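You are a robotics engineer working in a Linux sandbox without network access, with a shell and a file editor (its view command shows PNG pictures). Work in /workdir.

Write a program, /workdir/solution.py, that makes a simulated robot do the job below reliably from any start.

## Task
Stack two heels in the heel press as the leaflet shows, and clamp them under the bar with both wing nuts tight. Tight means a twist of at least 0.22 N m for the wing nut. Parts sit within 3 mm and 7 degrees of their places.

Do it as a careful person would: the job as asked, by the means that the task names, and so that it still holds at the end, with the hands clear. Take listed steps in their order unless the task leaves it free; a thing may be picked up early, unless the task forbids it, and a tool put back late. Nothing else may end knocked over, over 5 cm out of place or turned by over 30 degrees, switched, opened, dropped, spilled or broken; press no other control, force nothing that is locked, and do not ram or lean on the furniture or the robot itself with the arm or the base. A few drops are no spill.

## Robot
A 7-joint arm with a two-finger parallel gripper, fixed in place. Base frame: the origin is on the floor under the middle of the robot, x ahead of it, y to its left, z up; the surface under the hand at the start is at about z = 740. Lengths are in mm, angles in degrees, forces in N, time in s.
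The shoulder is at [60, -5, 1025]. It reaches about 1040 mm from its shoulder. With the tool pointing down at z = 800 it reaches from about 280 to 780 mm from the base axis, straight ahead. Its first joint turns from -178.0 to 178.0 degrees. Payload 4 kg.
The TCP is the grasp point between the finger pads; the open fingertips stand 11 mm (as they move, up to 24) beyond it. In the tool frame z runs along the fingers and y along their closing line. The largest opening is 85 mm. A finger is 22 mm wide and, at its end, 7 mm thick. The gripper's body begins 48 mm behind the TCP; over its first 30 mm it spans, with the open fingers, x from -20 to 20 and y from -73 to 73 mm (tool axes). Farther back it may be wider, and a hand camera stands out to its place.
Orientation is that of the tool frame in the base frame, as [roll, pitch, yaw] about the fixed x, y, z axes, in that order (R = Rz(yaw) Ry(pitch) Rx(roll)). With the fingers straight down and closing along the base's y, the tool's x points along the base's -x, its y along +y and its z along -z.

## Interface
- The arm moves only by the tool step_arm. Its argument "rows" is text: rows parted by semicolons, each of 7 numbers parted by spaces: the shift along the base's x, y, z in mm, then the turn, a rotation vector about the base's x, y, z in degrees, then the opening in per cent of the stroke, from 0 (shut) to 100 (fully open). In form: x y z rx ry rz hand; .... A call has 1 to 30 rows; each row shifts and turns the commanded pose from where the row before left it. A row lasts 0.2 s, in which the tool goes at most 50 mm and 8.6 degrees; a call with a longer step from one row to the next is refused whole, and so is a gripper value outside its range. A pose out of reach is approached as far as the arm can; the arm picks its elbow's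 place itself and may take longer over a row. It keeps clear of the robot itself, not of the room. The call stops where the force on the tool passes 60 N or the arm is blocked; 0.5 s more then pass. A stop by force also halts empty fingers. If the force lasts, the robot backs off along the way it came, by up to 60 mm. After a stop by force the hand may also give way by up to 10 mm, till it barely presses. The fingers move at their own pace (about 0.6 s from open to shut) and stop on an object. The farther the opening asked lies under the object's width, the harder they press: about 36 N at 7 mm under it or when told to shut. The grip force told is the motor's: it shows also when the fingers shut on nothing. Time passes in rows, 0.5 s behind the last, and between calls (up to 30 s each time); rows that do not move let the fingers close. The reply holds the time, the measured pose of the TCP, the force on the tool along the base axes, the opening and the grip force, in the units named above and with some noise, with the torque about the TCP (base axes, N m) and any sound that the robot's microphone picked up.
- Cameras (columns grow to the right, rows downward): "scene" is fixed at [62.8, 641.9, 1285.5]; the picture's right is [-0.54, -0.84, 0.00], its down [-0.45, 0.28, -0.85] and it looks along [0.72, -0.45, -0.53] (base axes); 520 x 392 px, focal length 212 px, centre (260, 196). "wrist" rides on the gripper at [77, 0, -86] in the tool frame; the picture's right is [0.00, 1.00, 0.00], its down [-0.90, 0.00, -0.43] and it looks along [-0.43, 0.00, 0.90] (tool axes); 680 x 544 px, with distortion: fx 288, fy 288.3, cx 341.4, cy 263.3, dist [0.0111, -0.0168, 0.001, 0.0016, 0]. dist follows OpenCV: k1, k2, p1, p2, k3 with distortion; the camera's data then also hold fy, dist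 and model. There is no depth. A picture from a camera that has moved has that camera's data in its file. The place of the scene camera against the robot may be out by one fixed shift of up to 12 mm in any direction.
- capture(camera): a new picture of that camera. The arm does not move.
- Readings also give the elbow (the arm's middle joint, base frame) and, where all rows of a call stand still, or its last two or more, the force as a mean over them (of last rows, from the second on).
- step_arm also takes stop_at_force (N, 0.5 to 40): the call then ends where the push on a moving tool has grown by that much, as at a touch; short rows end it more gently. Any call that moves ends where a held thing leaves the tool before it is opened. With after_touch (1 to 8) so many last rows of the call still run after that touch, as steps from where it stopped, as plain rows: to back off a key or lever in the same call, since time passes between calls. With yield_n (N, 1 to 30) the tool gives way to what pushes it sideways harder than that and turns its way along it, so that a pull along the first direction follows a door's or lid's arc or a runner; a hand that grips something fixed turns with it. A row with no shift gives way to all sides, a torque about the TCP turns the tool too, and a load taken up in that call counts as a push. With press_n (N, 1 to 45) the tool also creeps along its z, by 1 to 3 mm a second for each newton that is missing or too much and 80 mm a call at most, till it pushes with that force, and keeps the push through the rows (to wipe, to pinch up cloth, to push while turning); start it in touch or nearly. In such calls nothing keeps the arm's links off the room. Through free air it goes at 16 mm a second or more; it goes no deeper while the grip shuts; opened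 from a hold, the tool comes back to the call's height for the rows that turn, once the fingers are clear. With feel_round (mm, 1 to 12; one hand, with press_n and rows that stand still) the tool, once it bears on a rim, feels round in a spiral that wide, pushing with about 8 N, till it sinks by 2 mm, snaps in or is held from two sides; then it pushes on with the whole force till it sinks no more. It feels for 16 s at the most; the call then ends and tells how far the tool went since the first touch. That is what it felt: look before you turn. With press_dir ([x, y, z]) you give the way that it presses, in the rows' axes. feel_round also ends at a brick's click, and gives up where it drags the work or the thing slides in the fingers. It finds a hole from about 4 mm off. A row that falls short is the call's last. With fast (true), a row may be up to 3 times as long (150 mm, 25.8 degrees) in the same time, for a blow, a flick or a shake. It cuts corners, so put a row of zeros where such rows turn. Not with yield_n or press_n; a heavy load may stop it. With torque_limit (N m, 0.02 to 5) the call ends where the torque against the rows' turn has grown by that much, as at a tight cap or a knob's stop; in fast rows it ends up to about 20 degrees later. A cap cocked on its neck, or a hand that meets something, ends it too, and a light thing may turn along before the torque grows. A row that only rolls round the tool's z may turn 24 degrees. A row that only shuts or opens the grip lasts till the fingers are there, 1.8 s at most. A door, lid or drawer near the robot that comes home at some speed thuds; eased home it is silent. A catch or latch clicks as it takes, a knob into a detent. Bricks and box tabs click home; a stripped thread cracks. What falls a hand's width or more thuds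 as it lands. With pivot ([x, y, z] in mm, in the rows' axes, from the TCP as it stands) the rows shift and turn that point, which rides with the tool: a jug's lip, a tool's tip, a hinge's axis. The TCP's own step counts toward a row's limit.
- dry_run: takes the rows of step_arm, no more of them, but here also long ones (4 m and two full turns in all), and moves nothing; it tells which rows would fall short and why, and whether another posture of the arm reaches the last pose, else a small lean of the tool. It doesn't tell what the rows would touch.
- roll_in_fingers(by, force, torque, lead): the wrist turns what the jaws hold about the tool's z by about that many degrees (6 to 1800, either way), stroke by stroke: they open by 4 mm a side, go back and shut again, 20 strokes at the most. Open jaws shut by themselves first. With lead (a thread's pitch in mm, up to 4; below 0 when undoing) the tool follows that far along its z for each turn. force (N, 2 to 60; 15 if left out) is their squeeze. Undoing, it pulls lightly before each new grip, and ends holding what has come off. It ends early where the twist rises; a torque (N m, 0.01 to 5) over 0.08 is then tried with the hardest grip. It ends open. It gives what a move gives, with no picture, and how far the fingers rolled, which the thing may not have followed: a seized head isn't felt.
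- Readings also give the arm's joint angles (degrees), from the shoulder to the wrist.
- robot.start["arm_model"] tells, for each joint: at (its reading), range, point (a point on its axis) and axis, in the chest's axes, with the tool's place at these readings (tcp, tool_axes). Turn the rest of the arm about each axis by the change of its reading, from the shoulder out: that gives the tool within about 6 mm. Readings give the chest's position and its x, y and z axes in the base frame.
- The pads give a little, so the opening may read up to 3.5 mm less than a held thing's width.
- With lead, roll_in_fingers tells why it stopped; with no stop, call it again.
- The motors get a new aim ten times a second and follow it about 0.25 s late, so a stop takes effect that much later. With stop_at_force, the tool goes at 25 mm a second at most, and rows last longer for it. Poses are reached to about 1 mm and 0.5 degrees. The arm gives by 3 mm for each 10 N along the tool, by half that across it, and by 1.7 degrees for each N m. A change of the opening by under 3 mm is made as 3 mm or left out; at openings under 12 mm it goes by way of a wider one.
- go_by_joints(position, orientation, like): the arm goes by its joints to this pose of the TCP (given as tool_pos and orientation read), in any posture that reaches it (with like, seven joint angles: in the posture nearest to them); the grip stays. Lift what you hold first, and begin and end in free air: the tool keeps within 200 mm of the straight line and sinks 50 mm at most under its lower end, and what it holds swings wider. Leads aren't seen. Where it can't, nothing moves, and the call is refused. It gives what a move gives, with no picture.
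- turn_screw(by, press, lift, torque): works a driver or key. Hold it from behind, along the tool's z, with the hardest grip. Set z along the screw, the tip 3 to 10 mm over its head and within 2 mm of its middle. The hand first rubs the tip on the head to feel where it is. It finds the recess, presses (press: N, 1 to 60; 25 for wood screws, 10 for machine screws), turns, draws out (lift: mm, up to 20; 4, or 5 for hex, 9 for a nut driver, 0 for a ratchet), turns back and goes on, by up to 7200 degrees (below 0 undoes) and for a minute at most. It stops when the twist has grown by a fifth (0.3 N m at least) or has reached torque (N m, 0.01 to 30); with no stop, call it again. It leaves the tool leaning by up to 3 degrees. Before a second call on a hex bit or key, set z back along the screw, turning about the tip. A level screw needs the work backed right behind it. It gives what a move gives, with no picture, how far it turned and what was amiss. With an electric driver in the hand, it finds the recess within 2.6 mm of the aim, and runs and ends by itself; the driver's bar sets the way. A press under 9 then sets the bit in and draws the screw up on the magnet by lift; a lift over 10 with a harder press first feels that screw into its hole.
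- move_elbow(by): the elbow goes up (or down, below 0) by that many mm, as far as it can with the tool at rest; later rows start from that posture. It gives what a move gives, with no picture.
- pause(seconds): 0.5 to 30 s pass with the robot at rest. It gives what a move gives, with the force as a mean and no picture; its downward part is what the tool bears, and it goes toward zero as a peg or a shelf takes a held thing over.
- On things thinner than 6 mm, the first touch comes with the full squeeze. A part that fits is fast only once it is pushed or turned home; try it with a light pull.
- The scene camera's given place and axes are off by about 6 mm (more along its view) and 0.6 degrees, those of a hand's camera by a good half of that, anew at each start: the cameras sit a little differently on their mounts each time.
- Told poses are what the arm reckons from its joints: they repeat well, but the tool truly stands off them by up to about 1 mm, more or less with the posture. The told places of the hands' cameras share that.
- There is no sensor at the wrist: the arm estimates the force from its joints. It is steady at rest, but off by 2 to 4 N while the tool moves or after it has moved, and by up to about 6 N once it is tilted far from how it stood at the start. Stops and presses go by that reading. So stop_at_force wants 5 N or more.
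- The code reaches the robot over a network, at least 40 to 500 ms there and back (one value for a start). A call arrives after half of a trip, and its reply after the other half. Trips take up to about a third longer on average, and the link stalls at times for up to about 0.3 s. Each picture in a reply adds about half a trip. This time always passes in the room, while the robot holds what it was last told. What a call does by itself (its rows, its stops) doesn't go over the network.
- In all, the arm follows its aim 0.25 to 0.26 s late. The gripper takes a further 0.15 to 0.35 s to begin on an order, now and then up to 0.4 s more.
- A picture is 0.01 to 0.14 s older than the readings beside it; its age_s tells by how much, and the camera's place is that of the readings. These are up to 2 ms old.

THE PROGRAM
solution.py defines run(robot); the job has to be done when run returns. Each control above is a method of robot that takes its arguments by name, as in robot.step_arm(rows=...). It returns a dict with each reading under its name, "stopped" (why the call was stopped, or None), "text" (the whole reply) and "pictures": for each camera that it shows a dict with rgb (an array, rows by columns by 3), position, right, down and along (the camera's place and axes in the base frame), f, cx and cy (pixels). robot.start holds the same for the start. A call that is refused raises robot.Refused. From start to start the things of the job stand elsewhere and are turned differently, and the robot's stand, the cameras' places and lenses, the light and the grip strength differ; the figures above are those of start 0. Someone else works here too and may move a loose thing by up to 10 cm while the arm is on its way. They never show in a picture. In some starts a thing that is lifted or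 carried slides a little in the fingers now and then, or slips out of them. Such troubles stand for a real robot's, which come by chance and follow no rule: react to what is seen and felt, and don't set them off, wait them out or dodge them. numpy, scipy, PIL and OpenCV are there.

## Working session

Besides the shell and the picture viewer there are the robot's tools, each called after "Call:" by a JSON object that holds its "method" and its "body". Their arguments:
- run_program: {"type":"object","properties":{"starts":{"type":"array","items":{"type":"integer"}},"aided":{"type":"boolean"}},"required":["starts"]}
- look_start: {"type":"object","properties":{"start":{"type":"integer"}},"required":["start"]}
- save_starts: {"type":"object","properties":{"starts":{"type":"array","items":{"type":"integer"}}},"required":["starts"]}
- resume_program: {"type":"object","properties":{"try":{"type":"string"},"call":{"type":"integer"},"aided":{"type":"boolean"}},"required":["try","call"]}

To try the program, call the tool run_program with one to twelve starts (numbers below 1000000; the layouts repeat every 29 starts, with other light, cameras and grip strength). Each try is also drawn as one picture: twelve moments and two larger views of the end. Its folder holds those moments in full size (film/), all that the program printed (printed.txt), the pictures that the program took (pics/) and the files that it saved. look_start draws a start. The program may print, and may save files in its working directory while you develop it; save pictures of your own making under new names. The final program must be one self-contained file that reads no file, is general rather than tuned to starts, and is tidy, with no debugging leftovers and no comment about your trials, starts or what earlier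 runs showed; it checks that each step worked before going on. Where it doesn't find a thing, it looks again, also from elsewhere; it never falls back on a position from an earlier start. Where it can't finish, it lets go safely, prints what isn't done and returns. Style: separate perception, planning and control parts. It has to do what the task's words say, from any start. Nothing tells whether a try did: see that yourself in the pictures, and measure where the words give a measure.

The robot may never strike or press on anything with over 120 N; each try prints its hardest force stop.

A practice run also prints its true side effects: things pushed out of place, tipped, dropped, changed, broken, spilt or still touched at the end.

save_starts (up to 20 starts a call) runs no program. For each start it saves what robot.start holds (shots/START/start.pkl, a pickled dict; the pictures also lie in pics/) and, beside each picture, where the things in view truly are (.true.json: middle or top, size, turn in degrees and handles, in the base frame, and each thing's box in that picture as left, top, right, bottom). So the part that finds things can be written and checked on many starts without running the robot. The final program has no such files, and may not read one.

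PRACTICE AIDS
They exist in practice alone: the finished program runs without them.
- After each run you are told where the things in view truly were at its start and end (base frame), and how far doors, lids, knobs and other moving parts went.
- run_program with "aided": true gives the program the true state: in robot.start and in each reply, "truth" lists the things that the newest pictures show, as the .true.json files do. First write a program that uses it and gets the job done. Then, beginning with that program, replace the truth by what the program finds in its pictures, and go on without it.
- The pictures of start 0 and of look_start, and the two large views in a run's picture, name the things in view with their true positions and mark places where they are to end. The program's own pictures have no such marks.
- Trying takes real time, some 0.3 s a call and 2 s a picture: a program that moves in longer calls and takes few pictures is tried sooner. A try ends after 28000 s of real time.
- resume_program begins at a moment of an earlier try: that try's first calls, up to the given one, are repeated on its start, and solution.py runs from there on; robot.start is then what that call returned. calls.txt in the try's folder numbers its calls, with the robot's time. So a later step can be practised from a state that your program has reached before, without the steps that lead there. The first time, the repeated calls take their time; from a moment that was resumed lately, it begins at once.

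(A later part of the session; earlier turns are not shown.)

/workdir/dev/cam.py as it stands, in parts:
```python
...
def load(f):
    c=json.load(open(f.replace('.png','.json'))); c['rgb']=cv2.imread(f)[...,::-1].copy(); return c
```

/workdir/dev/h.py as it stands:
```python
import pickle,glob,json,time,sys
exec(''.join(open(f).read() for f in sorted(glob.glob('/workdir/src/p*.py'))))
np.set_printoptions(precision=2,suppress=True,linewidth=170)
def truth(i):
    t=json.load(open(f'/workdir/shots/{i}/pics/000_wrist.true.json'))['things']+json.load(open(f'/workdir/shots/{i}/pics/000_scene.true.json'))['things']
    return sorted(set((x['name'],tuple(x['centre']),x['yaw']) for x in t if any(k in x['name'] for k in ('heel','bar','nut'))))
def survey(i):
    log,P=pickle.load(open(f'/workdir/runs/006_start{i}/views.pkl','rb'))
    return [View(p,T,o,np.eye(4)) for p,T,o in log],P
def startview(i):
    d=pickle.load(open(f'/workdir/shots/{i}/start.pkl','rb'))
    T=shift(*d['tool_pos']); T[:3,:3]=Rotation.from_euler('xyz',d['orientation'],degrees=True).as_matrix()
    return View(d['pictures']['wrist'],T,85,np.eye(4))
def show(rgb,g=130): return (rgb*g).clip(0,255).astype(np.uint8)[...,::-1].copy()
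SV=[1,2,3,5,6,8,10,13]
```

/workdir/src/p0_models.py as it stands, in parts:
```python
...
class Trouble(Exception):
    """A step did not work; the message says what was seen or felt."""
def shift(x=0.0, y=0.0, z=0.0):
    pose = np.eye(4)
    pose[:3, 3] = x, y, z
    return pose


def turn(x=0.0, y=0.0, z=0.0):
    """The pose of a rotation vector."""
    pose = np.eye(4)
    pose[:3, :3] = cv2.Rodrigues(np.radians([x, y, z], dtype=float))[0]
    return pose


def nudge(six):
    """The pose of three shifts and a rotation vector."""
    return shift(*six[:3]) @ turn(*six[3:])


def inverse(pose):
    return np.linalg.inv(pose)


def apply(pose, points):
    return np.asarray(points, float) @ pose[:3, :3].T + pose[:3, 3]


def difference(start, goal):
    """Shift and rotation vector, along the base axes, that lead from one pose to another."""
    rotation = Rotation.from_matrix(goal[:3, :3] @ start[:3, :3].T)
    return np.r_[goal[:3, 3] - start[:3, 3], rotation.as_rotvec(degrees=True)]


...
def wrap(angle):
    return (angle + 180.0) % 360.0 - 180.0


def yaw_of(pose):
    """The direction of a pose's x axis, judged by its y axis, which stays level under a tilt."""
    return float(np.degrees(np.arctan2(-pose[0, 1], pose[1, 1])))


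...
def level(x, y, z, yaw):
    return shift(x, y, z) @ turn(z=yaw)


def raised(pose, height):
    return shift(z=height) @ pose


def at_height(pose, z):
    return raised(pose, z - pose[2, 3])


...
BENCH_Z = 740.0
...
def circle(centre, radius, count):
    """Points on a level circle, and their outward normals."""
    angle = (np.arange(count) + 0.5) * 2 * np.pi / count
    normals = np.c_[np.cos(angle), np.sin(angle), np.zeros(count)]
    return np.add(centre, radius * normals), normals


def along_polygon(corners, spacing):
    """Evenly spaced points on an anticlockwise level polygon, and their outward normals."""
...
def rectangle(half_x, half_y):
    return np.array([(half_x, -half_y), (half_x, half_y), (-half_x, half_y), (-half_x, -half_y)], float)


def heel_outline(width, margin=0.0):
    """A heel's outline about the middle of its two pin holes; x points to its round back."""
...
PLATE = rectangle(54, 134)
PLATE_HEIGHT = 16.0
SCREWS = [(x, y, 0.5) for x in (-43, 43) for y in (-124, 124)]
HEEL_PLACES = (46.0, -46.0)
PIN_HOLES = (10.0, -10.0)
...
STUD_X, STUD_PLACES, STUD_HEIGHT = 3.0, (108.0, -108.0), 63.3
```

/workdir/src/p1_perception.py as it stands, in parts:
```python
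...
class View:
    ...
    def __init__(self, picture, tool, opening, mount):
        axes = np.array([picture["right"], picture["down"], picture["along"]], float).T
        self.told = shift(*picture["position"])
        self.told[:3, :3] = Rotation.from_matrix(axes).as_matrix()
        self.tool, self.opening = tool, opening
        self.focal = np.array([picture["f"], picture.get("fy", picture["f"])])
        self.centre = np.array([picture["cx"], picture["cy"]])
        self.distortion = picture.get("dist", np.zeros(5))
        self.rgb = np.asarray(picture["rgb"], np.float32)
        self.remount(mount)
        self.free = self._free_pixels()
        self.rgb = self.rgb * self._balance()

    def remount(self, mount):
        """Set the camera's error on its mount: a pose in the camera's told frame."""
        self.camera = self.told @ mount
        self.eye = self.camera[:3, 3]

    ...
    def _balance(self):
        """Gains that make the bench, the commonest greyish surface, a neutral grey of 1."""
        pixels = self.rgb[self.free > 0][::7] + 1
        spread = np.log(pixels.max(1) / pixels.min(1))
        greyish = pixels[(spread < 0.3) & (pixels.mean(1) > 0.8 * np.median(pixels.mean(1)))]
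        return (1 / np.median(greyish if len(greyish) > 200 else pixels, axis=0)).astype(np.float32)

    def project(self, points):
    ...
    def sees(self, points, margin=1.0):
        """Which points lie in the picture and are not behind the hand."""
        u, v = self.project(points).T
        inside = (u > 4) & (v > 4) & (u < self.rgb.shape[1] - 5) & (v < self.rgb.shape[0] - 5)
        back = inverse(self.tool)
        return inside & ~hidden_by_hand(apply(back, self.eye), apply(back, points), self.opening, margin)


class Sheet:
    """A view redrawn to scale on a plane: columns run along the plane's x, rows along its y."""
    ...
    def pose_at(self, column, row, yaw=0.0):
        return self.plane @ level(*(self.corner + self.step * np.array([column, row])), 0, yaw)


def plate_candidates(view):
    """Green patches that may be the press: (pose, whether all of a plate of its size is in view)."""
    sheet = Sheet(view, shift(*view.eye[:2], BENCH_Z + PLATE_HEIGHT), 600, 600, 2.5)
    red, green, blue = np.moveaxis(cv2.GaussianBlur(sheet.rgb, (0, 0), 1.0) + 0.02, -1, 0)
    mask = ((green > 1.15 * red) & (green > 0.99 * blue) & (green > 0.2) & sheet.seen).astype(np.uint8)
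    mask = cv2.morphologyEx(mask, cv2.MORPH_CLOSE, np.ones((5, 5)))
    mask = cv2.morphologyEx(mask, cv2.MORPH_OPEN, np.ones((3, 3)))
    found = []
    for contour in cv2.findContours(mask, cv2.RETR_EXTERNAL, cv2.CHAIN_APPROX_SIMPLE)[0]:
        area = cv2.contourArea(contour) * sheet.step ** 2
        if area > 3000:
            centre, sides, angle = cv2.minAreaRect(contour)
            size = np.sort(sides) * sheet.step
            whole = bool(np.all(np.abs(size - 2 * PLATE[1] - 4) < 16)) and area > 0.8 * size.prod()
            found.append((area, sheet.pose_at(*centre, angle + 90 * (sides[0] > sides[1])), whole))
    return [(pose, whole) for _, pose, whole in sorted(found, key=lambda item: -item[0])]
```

```bash
cd /workdir; cat >> src/p0_models.py <<'E'

# The leaflet is a tent card: half its width, half its depth and its height.
LEAFLET = (210.0, 96.5, 265.0)

# Picture channels. A model edge names the one that falls from its inside to its outside.
BRIGHT, DARK, WARM, YELLOW, EITHER = range(5)


@dataclass
class Edges:
    """Points on a thing's edges; seen from the camera, the inside lies left of each tangent."""
    points: np.ndarray
    tangents: np.ndarray
    channels: np.ndarray
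    weights: np.ndarray

    @staticmethod
    def flat(points, normals, channels, weight=1.0):
        ones = np.ones(len(points))
        return Edges(points, np.cross((0, 0, 1), normals), (channels * ones).astype(int), weight * ones)

    @staticmethod
    def join(*groups):
        return Edges(*(np.concatenate(columns) for columns in zip(*(vars(group).values() for group in groups))))

    def only(self, chosen):
        return Edges(*(column[chosen] for column in vars(self).values()))


def press_edges(_eye):
    """The screws' sockets and both sides of the printed heel outlines."""
    groups = [Edges.flat(*circle(screw, 1.9, 12), DARK, 2.0) for screw in SCREWS]
    for y in HEEL_PLACES:
        points, normals = along_polygon(heel_outline(58, 1.9) + (0, y), 5.0)
        groups.append(Edges.flat(points + 0.9 * normals, normals, BRIGHT, 0.3))
        groups.append(Edges.flat(points - 0.9 * normals, normals, DARK, 0.3))
    return Edges.join(*groups)


def leaflet_edges(_eye):
    """The foot and the sides of the leaflet's front face, about the middle of its foot."""
    half, depth, height = LEAFLET
    slope = np.hypot(depth, height)
    points, normals = along_polygon(rectangle(slope / 2, half) + (slope / 2, 0), 12.0)
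    face = turn(y=-np.degrees(np.arctan2(height, depth)))
    edges = Edges.flat(points, normals, BRIGHT).only(points[:, 0] < 0.7 * slope)
    return Edges(apply(face, edges.points), apply(face, edges.tangents), edges.channels, edges.weights)


class Slab:
    """A flat part; its frame lies in its underside."""

    def __init__(self, name, colour, outline, thickness, holes, hole_radius):
        self.name, self.colour, self.outline, self.thickness = name, colour, outline, thickness
        self.holes, self.hole_radius = holes, hole_radius
        self.rim, self.normals = along_polygon(outline, 5.0 if colour == "metal" else 2.5)
        self.middle = np.r_[(outline.min(0) + outline.max(0)) / 2, thickness / 2]
        self.rests = [np.eye(4)]
        self.hull = np.r_[self.rim, self.rim + (0, 0, thickness)]

    def faces(self):
        """Point sets whose pictures make up the part's patch of colour."""
        return [np.c_[self.outline, np.full(len(self.outline), self.thickness)]]

    def edges(self, eye):
        top = self.rim + (0, 0, self.thickness)
        wall = ((eye - top) * self.normals).sum(1) * self.thickness / max(eye[2], 30.0)
        if self.colour == "black":
            rim = Edges.flat(np.where(wall[:, None] > 0, self.rim, top), self.normals, DARK, np.where(wall > 0, 0.6, 1))
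        elif self.colour == "metal":
            rim = Edges.flat(top, self.normals, EITHER)
        else:
            rim = Edges.flat(top, self.normals, np.where(wall > 1, BRIGHT, WARM), np.where(abs(wall) < 1, 0.5, 1))
        return Edges.join(rim, *(Edges.flat(*circle((0, y, self.thickness), self.hole_radius, 16), DARK, 2.0)
                                 for y in self.holes))


class WingNut:
    """Its frame lies in its foot, with z along the thread and y along the wings."""
    name, colour = "wing nut", "brass"
    RADIUS, LENGTH, SPAN, TIP_Z = 8.5, 12.0, 42.0, 15.5
    WING = [(7.0, 3.0), (11.0, 3.3), (20.9, 12.5), (21.0, 18.5), (19.2, 21.4), (16.0, 22.0), (12.2, 21.3), (7.0, 11.0)]
    middle = np.array([0, 0, 11.0])
    LYING, UPRIGHT = shift(z=RADIUS) @ turn(y=90), np.eye(4)
    rests = [LYING, UPRIGHT]

    def __init__(self):
        hub = np.concatenate([circle((0, 0, z), self.RADIUS, 24)[0] for z in (0, self.LENGTH)])
        wing = np.array([(x, y, z) for x in (-1.6, 1.6) for y, z in self.WING])
        self.pieces = [hub, wing, wing * (1, -1, 1)]
        self.hull = np.concatenate(self.pieces)

    def faces(self):
        return [piece[cv2.convexHull(piece[:, axes].astype(np.float32), returnPoints=False).ravel()]
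                for piece in self.pieces for axes in ([0, 1], [1, 2], [0, 2])]

    def edges(self, eye):
        """The nut's silhouette as seen from the eye."""
        facing = np.linalg.inv(Rotation.align_vectors([eye - self.middle], [(0, 0, 1)])[0].as_matrix())

        def flatten(points):
            local = (points - eye) @ facing.T
            return (local[:, :2] * 100 / -local[:, 2:]).astype(np.float32)

        rings = [piece[cv2.convexHull(flatten(piece), returnPoints=False).ravel()] for piece in self.pieces]
        points, tangents = [], []
        for ring in rings:
            others = [flatten(other) for other in rings if other is not ring]
            for a, b in zip(ring, np.roll(ring, -1, 0)):
                count = int(np.linalg.norm(np.diff(flatten(np.array([a, b])), axis=0)) * np.linalg.norm(eye) / 150 + 0.6)
                along = a + np.outer((np.arange(count) + 0.5) / max(count, 1), b - a)
                for point, flat in zip(along, flatten(along).tolist()):
                    if all(cv2.pointPolygonTest(other, flat, True) < -0.3 for other in others):
                        points.append(point)
                        tangents.append((b - a) / np.linalg.norm(b - a))
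        return Edges(np.array(points), np.array(tangents), np.full(len(points), YELLOW), np.ones(len(points)))


LIFTS = [Slab(f"{size} heel lift", colour, heel_outline(width), 9.0, PIN_HOLES, 2.5)
         for size, colour, width in (("largest", "brown", 58), ("large", "tan", 54),
                                     ("medium", "brown", 50), ("small", "tan", 46))]
TIP = Slab("rubber heel tip", "black", heel_outline(44), 8.0, (), 0)
BAR = Slab("press bar", "metal", rectangle(14, 124), 12.0, STUD_PLACES, 4.8)
NUT = WingNut()
LAYERS = LIFTS + [TIP]
KINDS = LAYERS + [BAR, NUT]


@dataclass(eq=False)
class Part:
    kind: object
    pose: np.ndarray

    @property
    def middle(self):
        return apply(self.pose, self.kind.middle)
E
python3 - <<'E'
s=open('/workdir/src/p1_perception.py').read()
s=s.replace("""        self.rgb = self.rgb * self._balance()
""","""        self.rgb = self.rgb * self._balance()
        red, green, blue = np.moveaxis(cv2.GaussianBlur(self.rgb, (0, 0), 0.7), -1, 0)
        light = (red + green + blue) / 3
        self.channels = np.dstack([light, -light, 2 * (red - blue), 1.5 * (green - blue)])
""")
s+='''

@dataclass
class Fit:
    """A model's pose, and the share of its visible edges that the picture bears out."""
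    pose: np.ndarray
    support: float
    seen: float


def trace_edges(view, pose, edges, reach):
    """Search across the edges' pictures for the steps that they cause.

    Returns the visible edges, the steps' pixels, the directions of search and which steps were found.
    """
    edges = edges.only(view.sees(apply(pose, edges.points)))
    if len(edges.points) < 6:
        return edges.only(slice(0)), np.zeros((0, 2)), np.zeros((0, 2)), np.zeros(0, bool)
    pixels = view.project(apply(pose, edges.points))
    ahead = view.project(apply(pose, edges.points + 0.2 * edges.tangents)) - pixels
    ahead /= np.linalg.norm(ahead, axis=1, keepdims=True) + 1e-9
    across = np.c_[-ahead[:, 1], ahead[:, 0]]
    reach = max(1.6, reach * view.focal[0] / np.linalg.norm(apply(pose, edges.points.mean(0)) - view.eye))
    offsets = np.arange(-np.ceil(2 * reach) - 3, np.ceil(2 * reach) + 4) / 2
    lines = pixels[:, None] + offsets[:, None] * across[:, None]
    profiles = sum(cv2.remap(view.channels, (lines + side * ahead[:, None]).astype(np.float32), None, cv2.INTER_CUBIC)
                   for side in (-0.8, 0, 0.8)) / 3
    rows = np.arange(len(pixels))
    profiles = profiles[rows, :, edges.channels % 4]
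    fall = profiles[:, :-4] + profiles[:, 1:-3] - profiles[:, 3:-1] - profiles[:, 4:]
    fall = np.where(edges.channels[:, None] == EITHER, np.abs(fall), fall)
    before, at, after = fall[:, :-2], fall[:, 1:-1], fall[:, 2:]
    peaks = np.where((at >= before) & (at > after) & (at > 0.07), np.sqrt(np.abs(at)), 0)
    best = (peaks * np.exp(-0.5 * (offsets[3:-3] / reach) ** 2)).argmax(1)
    before, at, after = before[rows, best], at[rows, best], after[rows, best]
    fine = np.clip(0.25 * (after - before) / np.maximum(2 * at - before - after, 1e-6), -0.25, 0.25)
    return edges, pixels + (offsets[3:-3][best] + fine)[:, None] * across, across, peaks[rows, best] > 0


def misfit(view, pose, trace):
    """How many pixels each model edge lies from its step in the picture."""
    edges, pixels, across, found = trace
    return ((view.project(apply(pose, edges.points)) - pixels) * across).sum(1) * found


def softened(errors, weights, scale):
    """Residuals whose squares grow only slowly beyond the scale, so that false steps count little."""
    return np.sign(errors) * np.sqrt(weights * np.log1p((errors / scale) ** 2)) * scale / 0.5


def support_of(view, pose, trace):
    edges, _, _, found = trace
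    return float((edges.weights * (found & (np.abs(misfit(view, pose, trace)) < 1))).sum() / (edges.weights.sum() + 1e-9))


def fit_model(view, model, pose, spread, reaches=(4, 2.5, 1.5, 1), pivot=None):
    """Fit a model's edges to a picture. The spread tells how far the pose may shift and turn, about a pivot."""
    pivot = shift(*pose[:3, 3]) if pivot is None else pivot
    spread, local = np.array(spread, float), inverse(pivot) @ pose
    change = np.zeros(6)
    for reach in reaches:
        edges = model(apply(inverse(pose), view.eye))
        trace = trace_edges(view, pose, edges, reach)

        def residuals(change):
            errors = misfit(view, pivot @ nudge(change * spread) @ local, trace)
            return np.r_[softened(errors, trace[0].weights, 0.3 + 0.3 * reach), change]

        change = least_squares(residuals, change, max_nfev=12, xtol=1e-4).x
        pose = pivot @ nudge(change * spread) @ local
    return Fit(pose, support_of(view, pose, trace), len(trace[0].points) / len(edges.points))


def fit_press(view, guess):
    """The press's pose from a rough one, whichever way round it stands."""
    fits = [fit_model(view, press_edges, guess @ level(x, y, 0, yaw), (10, 10, 4, 0.3, 0.3, 3), (6, 4, 2.5, 1.5))
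            for yaw in (0, 180) for x, y in ((0, 0), (-7, 0), (7, 0), (0, 7), (0, -7))]
    best = max(fits, key=lambda fit: fit.support * min(1, 2 * fit.seen))
    return Fit(level(*best.pose[:3, 3], yaw_of(best.pose)), best.support, best.seen)


def calibrate(views, press):
    """Solve for the camera's error on its mount and the press's pose, from views in different directions."""
    fits = [fit_press_near(view, press) for view in views]
    good = [(view, fit) for view, fit in zip(views, fits) if fit.support > 0.6 and fit.seen > 0.5]
    if len(good) < 4:
        raise Trouble("the press was not seen well enough to calibrate the camera")
    traces = [trace_edges(view, fit.pose, press_edges(None), 1) for view, fit in good]
    spread = np.array([4, 4, 4, 0.5, 0.5, 0.5, 20, 20, 1, 5])

    def unpack(change):
        change = change * spread
        return nudge(change[:6]), level(*(press[:2, 3] + change[6:8]), BENCH_Z + PLATE_HEIGHT + change[8],
                                        yaw_of(press) + change[9])

    def residuals(change):
        mount, pose = unpack(change)
        errors = []
        for (view, _), trace in zip(good, traces):
            view.remount(mount)
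            errors.append(softened(misfit(view, pose, trace), trace[0].weights / 20, 1.0))
        return np.concatenate(errors + [change])

    return unpack(least_squares(residuals, np.zeros(10)).x)


def fit_press_near(view, press):
    fits = [fit_model(view, press_edges, press @ shift(x, y), (6, 6, 4, 0.6, 0.6, 1), (5, 3, 2, 1.5, 1))
            for x, y in ((0, 0), (-4, -4), (4, 4), (-4, 4), (4, -4))]
    return max(fits, key=lambda fit: fit.support)


def find_leaflet(views, press):
    """The pose of the middle of the leaflet's foot: a long, straight step from the bench up to white."""
    best, guess = 0.0, None
    for yaw in np.arange(-45, 46, 1.5):
        plane = at_height(press, BENCH_Z) @ level(200, 0, 0, yaw)
        total, count = 0, 0
        for view in views:
            sheet = Sheet(view, plane, 150, 510, 3.0)
            light = sheet.rgb.min(2)
            ratio = np.minimum(light[:, 6:], light[:, 4:-2]) / (np.maximum(light[:, :-6], light[:, 2:-4]) + 0.05)
            seen = sheet.seen[:, 6:] & sheet.seen[:, :-6]
            total, count = total + np.clip(5 * (ratio - 1), 0, 1) * seen, count + seen
        step = (total / np.maximum(count, 1)).astype(np.float32)
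        length = int(2 * LEAFLET[0] / sheet.step)
        score = cv2.blur(step, (1, length)) * 1.8 - cv2.blur(step, (1, length + 40)) * 0.8 * (length + 40) / length
        row, column = np.unravel_index(score.argmax(), score.shape)
        if score[row, column] > best:
            best, guess = score[row, column], sheet.pose_at(column + 3, row)
    if best < 0.4:
        return None
    fits = [fit_model(view, leaflet_edges, guess, (5, 20, 0.01, 0.01, 0.01, 1), (25, 12, 6, 3)) for view in views]
    return max(fits, key=lambda fit: fit.support * fit.seen).pose


def colour_mask(sheet, colour):
    """The sheet's pixels that have a part's colour."""
    red, green, blue = np.moveaxis(cv2.GaussianBlur(sheet.rgb, (0, 0), 0.7) + 0.01, -1, 0)
    light = (red + green + blue) / 3
    ruddy, golden = (red - green) / (red + green), (green - blue) / (green + blue)
    size = int(55 / sheet.step) | 1
    around = cv2.blur(cv2.morphologyEx(light, cv2.MORPH_CLOSE, np.ones((size, size))), (9, 9))
    return sheet.seen & {
        "brown": (ruddy > 0.12) & (golden < 0.2) & (golden > 0.02) & (light < 0.95),
        "tan": (ruddy > -0.02) & (ruddy < 0.15) & (golden > 0.08) & (golden < 0.25) & (light > 0.6 * around),
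        "brass": (golden > 0.21) & (ruddy > -0.03),
        "black": (light < 0.62 * around) & (np.abs(ruddy) < 0.07) & (np.abs(golden) < 0.1) & (light > 0.1),
    }[colour]


def patch_of(kind, pose, eye, height, step, half):
    """A picture of a part's patch of colour on the level plane at a height, centred under its middle."""
    patch = np.zeros((2 * half + 1,) * 2, np.uint8)
    for face in kind.faces():
        rays = apply(pose, face) - eye
        points = eye[:2] + rays[:, :2] * (height - eye[2]) / rays[:, 2:] - apply(pose, kind.middle)[:2]
        cv2.fillPoly(patch, [np.round((points / step + half) * 16).astype(np.int32)], 1, shift=4)
    return patch


def resting(kind, rest, point, yaw, floor=BENCH_Z):
    """The pose of a part that rests on the floor in a given way, with its middle over a point."""
    return level(point[0], point[1], floor, yaw) @ shift(*-apply(rest, kind.middle)[:2]) @ rest


def match_patches(view, kind, near, floor):
    """Poses near a point at which a part's shape covers its colour, and little of it lies around."""
    step, half, height = 1.25, 32, floor + 9
    sheet = Sheet(view, shift(near[0], near[1], height), 85, 85, step)
    mask = colour_mask(sheet, kind.colour).astype(np.float32)
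    guesses = []
    for rest in kind.rests:
        best, angle = -1.0, 0.0
        for yaw in range(0, 360, 8):
            patch = patch_of(kind, resting(kind, rest, near, yaw, floor), view.eye, height, step, half)
            ring = cv2.dilate(patch, np.ones((7, 7))) - patch
            score = cv2.filter2D(mask, -1, np.float32(patch / patch.sum() - ring / ring.sum()),
                                 borderType=cv2.BORDER_CONSTANT)
            best, angle = np.maximum(best, score), np.where(score > best, yaw, angle)
        peaks = (best >= cv2.dilate(np.float32(best), np.ones((25, 25))) - 1e-6) & (best > 0.45)
        for row, column in zip(*np.nonzero(peaks)):
            point = sheet.points[row, column]
            guesses.append((best[row, column], resting(kind, rest, point, angle[row, column], floor)))
    return guesses


def bar_guesses(sheet):
    """Poses of the bar at pairs of dark spots that lie as far apart as its holes."""
    light = np.log(sheet.rgb.mean(2) + 0.1)
    size = int(18 / sheet.step) | 1
    depth = cv2.GaussianBlur(cv2.morphologyEx(light, cv2.MORPH_BLACKHAT, np.ones((size, size))), (0, 0), 2.5 / sheet.step)
    spots = (depth >= cv2.dilate(depth, np.ones((size, size)))) & (depth > 0.3) & sheet.seen
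    around = cv2.morphologyEx(sheet.rgb.min(2), cv2.MORPH_CLOSE, np.ones((size, size)))
    for a, b in itertools.combinations(sheet.points[spots & (around > 0.6)], 2):
        if abs(np.linalg.norm(a - b) - 2 * STUD_PLACES[0]) < 6:
            yield level(*(a + b)[:2] / 2, BENCH_Z, np.degrees(np.arctan2(*(a - b)[1::-1])) + 90)


ON_BENCH = (5, 5, 0.3, 0.2, 0.2, 8)


def fit_resting(view, kind, guess):
    spread = (5, 5, 0.3, 4, 4, 10) if kind is NUT else ON_BENCH
    return fit_model(view, kind.edges, guess, spread, pivot=shift(*apply(guess, kind.middle)))


def find_parts(view, kinds, allowed, floor=BENCH_Z):
    """The loose parts of some kinds that a view shows, as (part, fit); allowed tells where they may lie."""
    span = 1.3 * (view.eye[2] - floor)
    sheet = Sheet(view, shift(*view.eye[:2], floor + 9), span, span, span / 330)
    candidates = []
    for colour in sorted({kind.colour for kind in kinds} - {"metal"}):
        mask = cv2.morphologyEx(colour_mask(sheet, colour).astype(np.uint8), cv2.MORPH_OPEN, np.ones((3, 3)))
        _, _, stats, centres = cv2.connectedComponentsWithStats(mask)
        for area, centre in zip(stats[1:, cv2.CC_STAT_AREA] * sheet.step ** 2, centres[1:]):
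            near = sheet.pose_at(*centre)[:3, 3]
            if (60 < area < 1500 if colour == "brass" else 900 < area < 9000) and allowed(view, near):
                for kind in kinds:
                    if kind.colour == colour:
                        candidates += [(score, kind, guess) for score, guess in match_patches(view, kind, near, floor)]
    if BAR in kinds:
        sheet = Sheet(view, raised(sheet.plane, 3), span, span, sheet.step)
        candidates += [(0.8, BAR, guess) for guess in bar_guesses(sheet)
                       if all(allowed(view, end) for end in apply(guess, [(0, y, 12) for y in STUD_PLACES]))]
    fits = [(score, kind, fit_resting(view, kind, guess)) for score, kind, guess in candidates]
    found = []
    for score, kind, fit in sorted(fits, key=lambda item: -item[0] - item[2].support):
        part = Part(kind, fit.pose)
        if fit.support > 0.62 and fit.seen > 0.75 and score + fit.support > 1.3:
            if all(np.linalg.norm(part.middle - other.middle) > 18 for other, _ in found):
                found.append((part, fit))
    return found
'''
open('/workdir/src/p1_perception.py','w').write(s)
E
cat > dev/t_cal.py <<'E'
exec(open('/workdir/dev/h.py').read())
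LT={1:(732,550,-54),2:(665,494,-44),3:(836,-115,-85),5:(891,-58,-85),6:(955,-78,-97),8:(792,58,-79),10:(844,379,-33),13:(956,-153,-86)}
out={}
for i in SV:
    vs,P=survey(i); t=time.time()
    c=plate_candidates(vs[0]); f=fit_press(vs[0],c[0][0]); t1=time.time()
    print(i,'press',f.pose[:3,3],round(yaw_of(f.pose),2),round(f.support,2),'near',[round(fit_press_near(v,f.pose).support,2) for v in vs[4:]])
    t2=time.time(); m,P=calibrate(vs[4:],f.pose); t3=time.time()
    for v in vs: v.remount(m)
    print('   mount',difference(np.eye(4),m),P[:3,3],round(yaw_of(P),2),'resid',np.array([difference(P,fit_model(v,press_edges,P,(3,3,3,.01,.01,.01),(1.5,1)).pose)[:3] for v in vs[4:]]).std(0))
    L=find_leaflet(vs[:4],P); t4=time.time()
    print('   leaflet',None if L is None else (apply(L,(96.5,0,0))[:2]-LT[i][:2],round(yaw_of(L)-90-LT[i][2],1)),'t',np.array([t1-t,t3-t2,t4-t3]))
    out[i]=(m,P,L)
pickle.dump(out,open('/tmp/cal.pkl','wb'))
E
python3 dev/t_cal.py
```

```text
1 press [516.22 371.7  755.97] 44.72 1.0 near [1.0, 0.99, 1.0, 1.0, 1.0, 1.0]
   mount [-2.63  1.62  1.09  0.01  0.07  0.03] [514.21 371.78 755.14] 44.63 resid [0.26 0.16 0.11]
   leaflet (array([ 1.7, -0.7]), -0.3) t [0.53 1.88 1.36]
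2 press [448.81 367.38 750.55] 45.02 1.0 near [1.0, 1.0, 1.0, 1.0, 1.0, 0.31]
   mount [-4.12  2.98 -5.6   0.3  -0.24 -0.36] [443.83 372.32 756.22] 45.26 resid [0.05 0.08 0.22]
   leaflet (array([ 1.61, -0.34]), 0.2) t [0.51 1.78 1.24]
3 press [577.47 -47.36 752.85] -0.34 1.0 near [1.0, 0.98, 1.0, 1.0, 1.0, 1.0]
   mount [ 1.35  0.24 -2.9  -0.07  0.24 -0.28] [576.88 -50.36 755.8 ] -0.05 resid [0.11 0.03 0.17]
   leaflet (array([ 2.27, -0.71]), -0.5) t [0.41 1.91 1.45]
5 press [631.12 -44.24 775.83] 177.9 0.22 near [0.18, 0.15, 0.18, 0.24, 0.11, 0.04]Traceback (most recent call last):
  File "/workdir/dev/t_cal.py", line 8, in <module>
    t2=time.time(); m,P=calibrate(vs[4:],f.pose); t3=time.time()
                        ~~~~~~~~~^^^^^^^^^^^^^^^
  File "<string>", line 493, in calibrate
Trouble: the press was not seen well enough to calibrate the camera
```

```bash
cd /workdir; python3 - <<'E'
exec(open('/workdir/dev/h.py').read())
ims=[]
for i in (5,10):
    vs,P=survey(i); view=vs[0]
    print([(p[:3,3],yaw_of(p),w) for p,w in plate_candidates(view)])
    sheet = Sheet(view, shift(*P[:2,3], 756), 220, 220, 1)
    red, green, blue = np.moveaxis(cv2.GaussianBlur(sheet.rgb, (0, 0), 2.5) + 0.02, -1, 0)
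    g=(green/red-1)*3
    ims.append(np.hstack([show(sheet.rgb),show(np.dstack([g,g,g]),255),show(np.dstack([green>1.15*red,green>.99*blue,green>.2])*1.,255)]))
cv2.imwrite('/tmp/a.png',np.vstack(ims))
E
```

```text
[(array([631. , -43.8, 756. ]), 180.0, False)]
[(array([625.95, 204.7 , 756.  ]), 45.0, False)]
```

View /tmp/a.png

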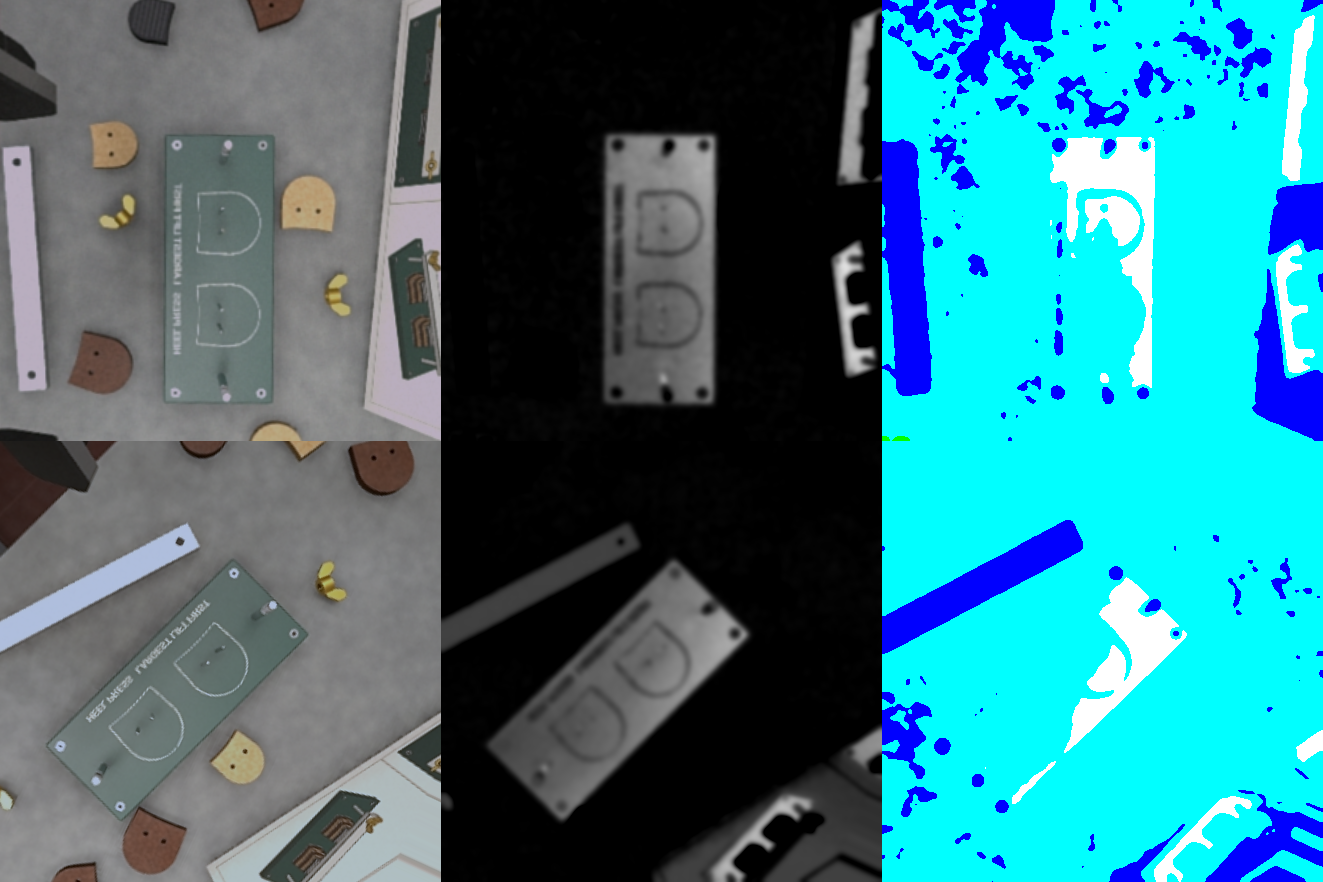

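```bash
cd /workdir; python3 - <<'E'
s=open('/workdir/src/p1_perception.py').read()
s=s.replace("""        self.rgb = self.rgb * self._balance()
""","""        gains = self._balance()
        self.rgb = np.minimum(self.rgb * gains, 255 * gains.min())
""")
a=s.index('def plate_candidates'); b=s.index('@dataclass\nclass Fit')
s=s[:a]+'''def plate_candidates(view):
    """Poses of green patches that may be the press, those most like its plate first."""
    sheet = Sheet(view, shift(*view.eye[:2], BENCH_Z + PLATE_HEIGHT), 600, 600, 2.5)
    red, green, blue = np.moveaxis(cv2.GaussianBlur(sheet.rgb, (0, 0), 1.0) + 0.02, -1, 0)
    found = []
    for tint in (1.05, 1.1, 1.18):
        mask = ((green > tint * red) & (green > 0.98 * blue) & (green > 0.2) & sheet.seen).astype(np.uint8)
        mask = cv2.morphologyEx(mask, cv2.MORPH_CLOSE, np.ones((5, 5)))
        mask = cv2.morphologyEx(mask, cv2.MORPH_OPEN, np.ones((3, 3)))
        for contour in cv2.findContours(mask, cv2.RETR_EXTERNAL, cv2.CHAIN_APPROX_SIMPLE)[0]:
            if cv2.contourArea(contour) * sheet.step ** 2 > 3000:
                centre, sides, angle = cv2.minAreaRect(contour)
                unlike = np.abs(np.sort(sides) * sheet.step - 2 * PLATE[1]).sum()
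                found.append((unlike, sheet.pose_at(*centre, angle + 90 * (sides[0] > sides[1]))))
    return [pose for _, pose in sorted(found, key=lambda item: item[0])]


'''+s[b:]
open('/workdir/src/p1_perception.py','w').write(s)
E
sed -i 's/c\[0\]\[0\]/c[0]/' dev/t_cal.py; python3 dev/t_cal.py | tail -15
cat > dev/t_parts.py <<'E'
exec(open('/workdir/dev/h.py').read())
cal=pickle.load(open('/tmp/cal.pkl','rb'))
for i in (map(int,sys.argv[1:]) if sys.argv[1:] else SV):
    vs,_=survey(i); m,P,L=cal[i]; T=[t for t in truth(i) if 'leaf' not in t[0]]
    def allowed(view,p):
        q=apply(inverse(P),p); l=apply(inverse(L),p)
        return not(abs(q[0])<54 and abs(q[1])<134) and not (l[0]>0 and abs(l[1])<210)
    for k,v in enumerate(vs):
        v.remount(m); t=time.time(); F=find_parts(v,KINDS,allowed); t=time.time()-t
        hit=set(); errs=[]; bad=[]
        for p,f in F:
            d=[np.hypot(*(p.middle[:2]-c[:2])) if n==p.kind.name else 99 for n,c,y in T]; j=int(np.argmin(d))
            ye=wrap(yaw_of(p.pose)-90-T[j][2]) if p.kind is not NUT else wrap(yaw_of(p.pose)-T[j][2]-180)
            if p.kind is BAR: ye=wrap(2*ye)/2
            elif p.kind is not NUT: ye=wrap(ye+180) if abs(ye)>90 else ye
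            if d[j]<4 and abs(ye)<6: hit.add(j); errs.append((d[j],abs(ye),f.support))
            else: bad.append((p.kind.name,p.middle.round(),round(d[j],1),round(ye),round(f.support,2)))
        miss=[(T[j][0],T[j][1][:2],round(np.hypot(*(np.array(T[j][1][:2])-v.eye[:2]))/(v.eye[2]-740),1)) for j in range(len(T)) if j not in hit and v.sees(np.array(T[j][1])+np.array([(35,35,0),(-35,35,0),(35,-35,0),(-35,-35,0)])*(3.5 if 'bar' in T[j][0] else 1),2).all() and np.hypot(*(np.array(T[j][1][:2])-v.eye[:2]))<1.1*(v.eye[2]-740)]
        e=np.array(errs+[(0,0,1)])
        if bad or miss or k==0: print(i,k,'t%.1f'%t,len(hit),'max',e.max(0)[:2],'minsup %.2f'%e[:,2].min(),'BAD',bad,'MISS',miss)
E
python3 dev/t_parts.py 1 5
```

```text
5 press [629.65   4.87 755.28] 0.36 1.0 near [1.0, 0.99, 1.0, 1.0, 1.0, 0.64]
   mount [ 4.15 -0.69 -1.45 -0.23  0.04  0.05] [628.26   0.64 756.5 ] 0.29 resid [0.13 0.12 0.35]
   leaflet (array([3.54, 0.08]), 0.2) t [0.5  2.05 1.45]
6 press [678.05   1.5  750.28] 0.14 1.0 near [1.0, 1.0, 1.0, 1.0, 1.0, 1.0]
   mount [ 2.24  0.92 -5.96  0.05 -0.06 -0.14] [677.88  -0.33 756.32] 0.24 resid [0.18 0.09 0.12]
   leaflet (array([ 2.16, -0.64]), 0.4) t [0.56 1.96 1.42]
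8 press [525.75 100.98 758.86] -0.22 1.0 near [1.0, 0.99, 1.0, 1.0, 0.99, 1.0]
   mount [ 1.42 -3.12  2.23 -0.08 -0.02 -0.3 ] [527.55 100.24 756.24] 0.04 resid [0.09 0.08 0.1 ]
   leaflet (array([4.25, 0.14]), 0.3) t [0.51 1.88 1.44]
10 press [582.97 233.29 750.58] 45.16 1.0 near [1.0, 1.0, 1.0, 1.0, 1.0, 1.0]
   mount [ 1.21 -2.72 -5.66 -0.34  0.08  0.07] [584.5  231.55 755.75] 45.07 resid [0.05 0.14 0.11]
   leaflet (array([2.31, 0.56]), -0.4) t [0.52 1.8  1.4 ]
13 press [678.56 -47.29 754.42] 0.26 0.96 near [1.0, 1.0, 1.0, 1.0, 1.0, 0.99]
   mount [ 0.17  0.79 -0.04 -0.16  0.2   0.05] [676.62 -49.24 755.32] 0.25 resid [0.08 0.11 0.2 ]
   leaflet (array([1.04, 2.56]), 0.4) t [0.51 1.84 1.38]
1 0 t5.5 10 max [3.43 1.39] minsup 0.95 BAD [('wing nut', array([477., 553., 748.]), np.float64(1.5), 88, 0.95)] MISS [('wing nut', (364.0, 410.0), np.float64(0.3)), ('wing nut', (475.0, 553.0), np.float64(0.4))]
1 1 t5.2 7 max [3.47 1.12] minsup 0.92 BAD [('wing nut', array([475., 552., 748.]), np.float64(1.2), 92, 0.93), ('wing nut', array([363., 408., 748.]), np.float64(2.1), 87, 0.88)] MISS [('wing nut', (364.0, 410.0), np.float64(0.5)), ('wing nut', (475.0, 553.0), np.float64(0.5))]
1 2 t5.7 8 max [3.28 1.34] minsup 0.95 BAD [('wing nut', array([476., 553., 748.]), np.float64(1.3), 89, 0.96), ('rubber heel tip', array([192., 550., 744.]), np.float64(2.3), 28, 0.63)] MISS [('wing nut', (475.0, 553.0), np.float64(0.3))]
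1 3 t9.4 6 max [2.76 1.08] minsup 1.00 BAD [('wing nut', array([477., 556., 748.]), np.float64(3.3), 89, 0.9), ('wing nut', array([363., 412., 748.]), np.float64(1.9), 89, 0.79)] MISS [('wing nut', (364.0, 410.0), np.float64(1.0))]
1 4 t4.7 5 max [3.06 1.06] minsup 0.99 BAD [('wing nut', array([364., 409., 748.]), np.float64(0.9), 90, 0.93), ('rubber heel tip', array([193., 549., 744.]), np.float64(2.4), 18, 0.66)] MISS [('rubber heel tip', (668.0, 152.0), np.float64(0.9)), ('wing nut', (364.0, 410.0), np.float64(0.5))]
1 5 t2.6 2 max [0.87 0.88] minsup 1.00 BAD [('wing nut', array([364., 409., 748.]), np.float64(0.8), 90, 0.86)] MISS [('wing nut', (364.0, 410.0), np.float64(0.8))]
1 6 t2.8 4 max [3.49 1.17] minsup 0.74 BAD [('wing nut', array([364., 409., 748.]), np.float64(0.7), 89, 0.93), ('wing nut', array([477., 553., 748.]), np.float64(2.2), 88, 0.79)] MISS [('wing nut', (475.0, 553.0), np.float64(0.8))]
1 7 t2.7 2 max [2.23 1.03] minsup 1.00 BAD [('wing nut', array([365., 409., 748.]), np.float64(0.8), 89, 0.9)] MISS [('wing nut', (364.0, 410.0), np.float64(0.8))]
1 9 t3.2 3 max [3.09 0.59] minsup 0.79 BAD [('wing nut', array([364., 410., 748.]), np.float64(0.4), 88, 0.92), ('wing nut', array([477., 553., 748.]), np.float64(2.2), 87, 0.81)] MISS [('wing nut', (475.0, 553.0), np.float64(1.0))]
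5 0 t4.4 9 max [3.56 0.61] minsup 0.89 BAD [('medium heel lift', array([ 739., -371.,  744.]), np.float64(4.5), 0, 0.98), ('wing nut', array([750.,  27., 748.]), np.float64(2.3), 90, 0.92)] MISS [('medium heel lift', (735.0, -371.0), np.float64(0.9)), ('wing nut', (526.0, -55.0), np.float64(0.2)), ('wing nut', (748.0, 26.0), np.float64(0.3))]
5 1 t6.3 6 max [3.61 0.61] minsup 0.96 BAD [('wing nut', array([529., -55., 748.]), np.float64(3.4), 87, 1.0), ('wing nut', array([750.,  28., 748.]), np.float64(2.4), 92, 0.87)] MISS [('wing nut', (526.0, -55.0), np.float64(0.8)), ('wing nut', (748.0, 26.0), np.float64(0.7))]
5 2 t2.9 8 max [3.47 0.63] minsup 0.91 BAD [('wing nut', array([528., -55., 748.]), np.float64(2.2), 91, 0.86)] MISS [('wing nut', (526.0, -55.0), np.float64(0.4)), ('wing nut', (748.0, 26.0), np.float64(0.2))]
5 3 t8.6 6 max [2.4  0.62] minsup 0.94 BAD [('wing nut', array([748.,  27., 748.]), np.float64(1.3), 90, 0.92), ('wing nut', array([527., -55., 748.]), np.float64(1.2), 88, 0.91), ('wing nut', array([ 840., -842.,  751.]), 99, 33, 0.71)] MISS [('wing nut', (526.0, -55.0), np.float64(0.7)), ('wing nut', (748.0, 26.0), np.float64(1.0))]
5 4 t3.3 6 max [3.12 1.04] minsup 0.96 BAD [('wing nut', array([528., -54., 748.]), np.float64(2.3), 91, 0.89)] MISS [('rubber heel tip', (467.0, 216.0), np.float64(1.1)), ('wing nut', (526.0, -55.0), np.float64(0.4))]
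5 5 t1.8 1 max [1.21 0.13] minsup 0.99 BAD [('wing nut', array([528., -54., 748.]), np.float64(1.9), 92, 0.95)] MISS [('rubber heel tip', (555.0, -255.0), np.float64(1.1)), ('wing nut', (526.0, -55.0), np.float64(0.6))]
5 6 t3.3 5 max [3.03 0.22] minsup 0.99 BAD [('wing nut', array([750.,  28., 748.]), np.float64(2.7), 89, 0.93), ('wing nut', array([528., -54., 748.]), np.float64(1.9), 91, 0.86)] MISS [('wing nut', (526.0, -55.0), np.float64(0.3)), ('wing nut', (748.0, 26.0), np.float64(0.7))]
5 7 t2.7 3 max [2.32 0.56] minsup 0.98 BAD [('wing nut', array([749.,  28., 748.]), np.float64(2.2), 89, 0.95), ('wing nut', array([528., -55., 748.]), np.float64(1.9), 90, 0.95)] MISS [('wing nut', (526.0, -55.0), np.float64(0.4)), ('wing nut', (748.0, 26.0), np.float64(0.7))]
5 8 t2.3 4 max [2.72 0.74] minsup 1.00 BAD [('wing nut', array([750.,  28., 748.]), np.float64(2.6), 89, 0.97), ('wing nut', array([528., -54., 748.]), np.float64(1.9), 91, 1.0)] MISS [('wing nut', (526.0, -55.0), np.float64(0.4))]
5 9 t4.3 3 max [2.93 0.23] minsup 1.00 BAD [('wing nut', array([528., -55., 748.]), np.float64(2.3), 89, 0.9)] MISS [('wing nut', (526.0, -55.0), np.float64(0.2))]
```

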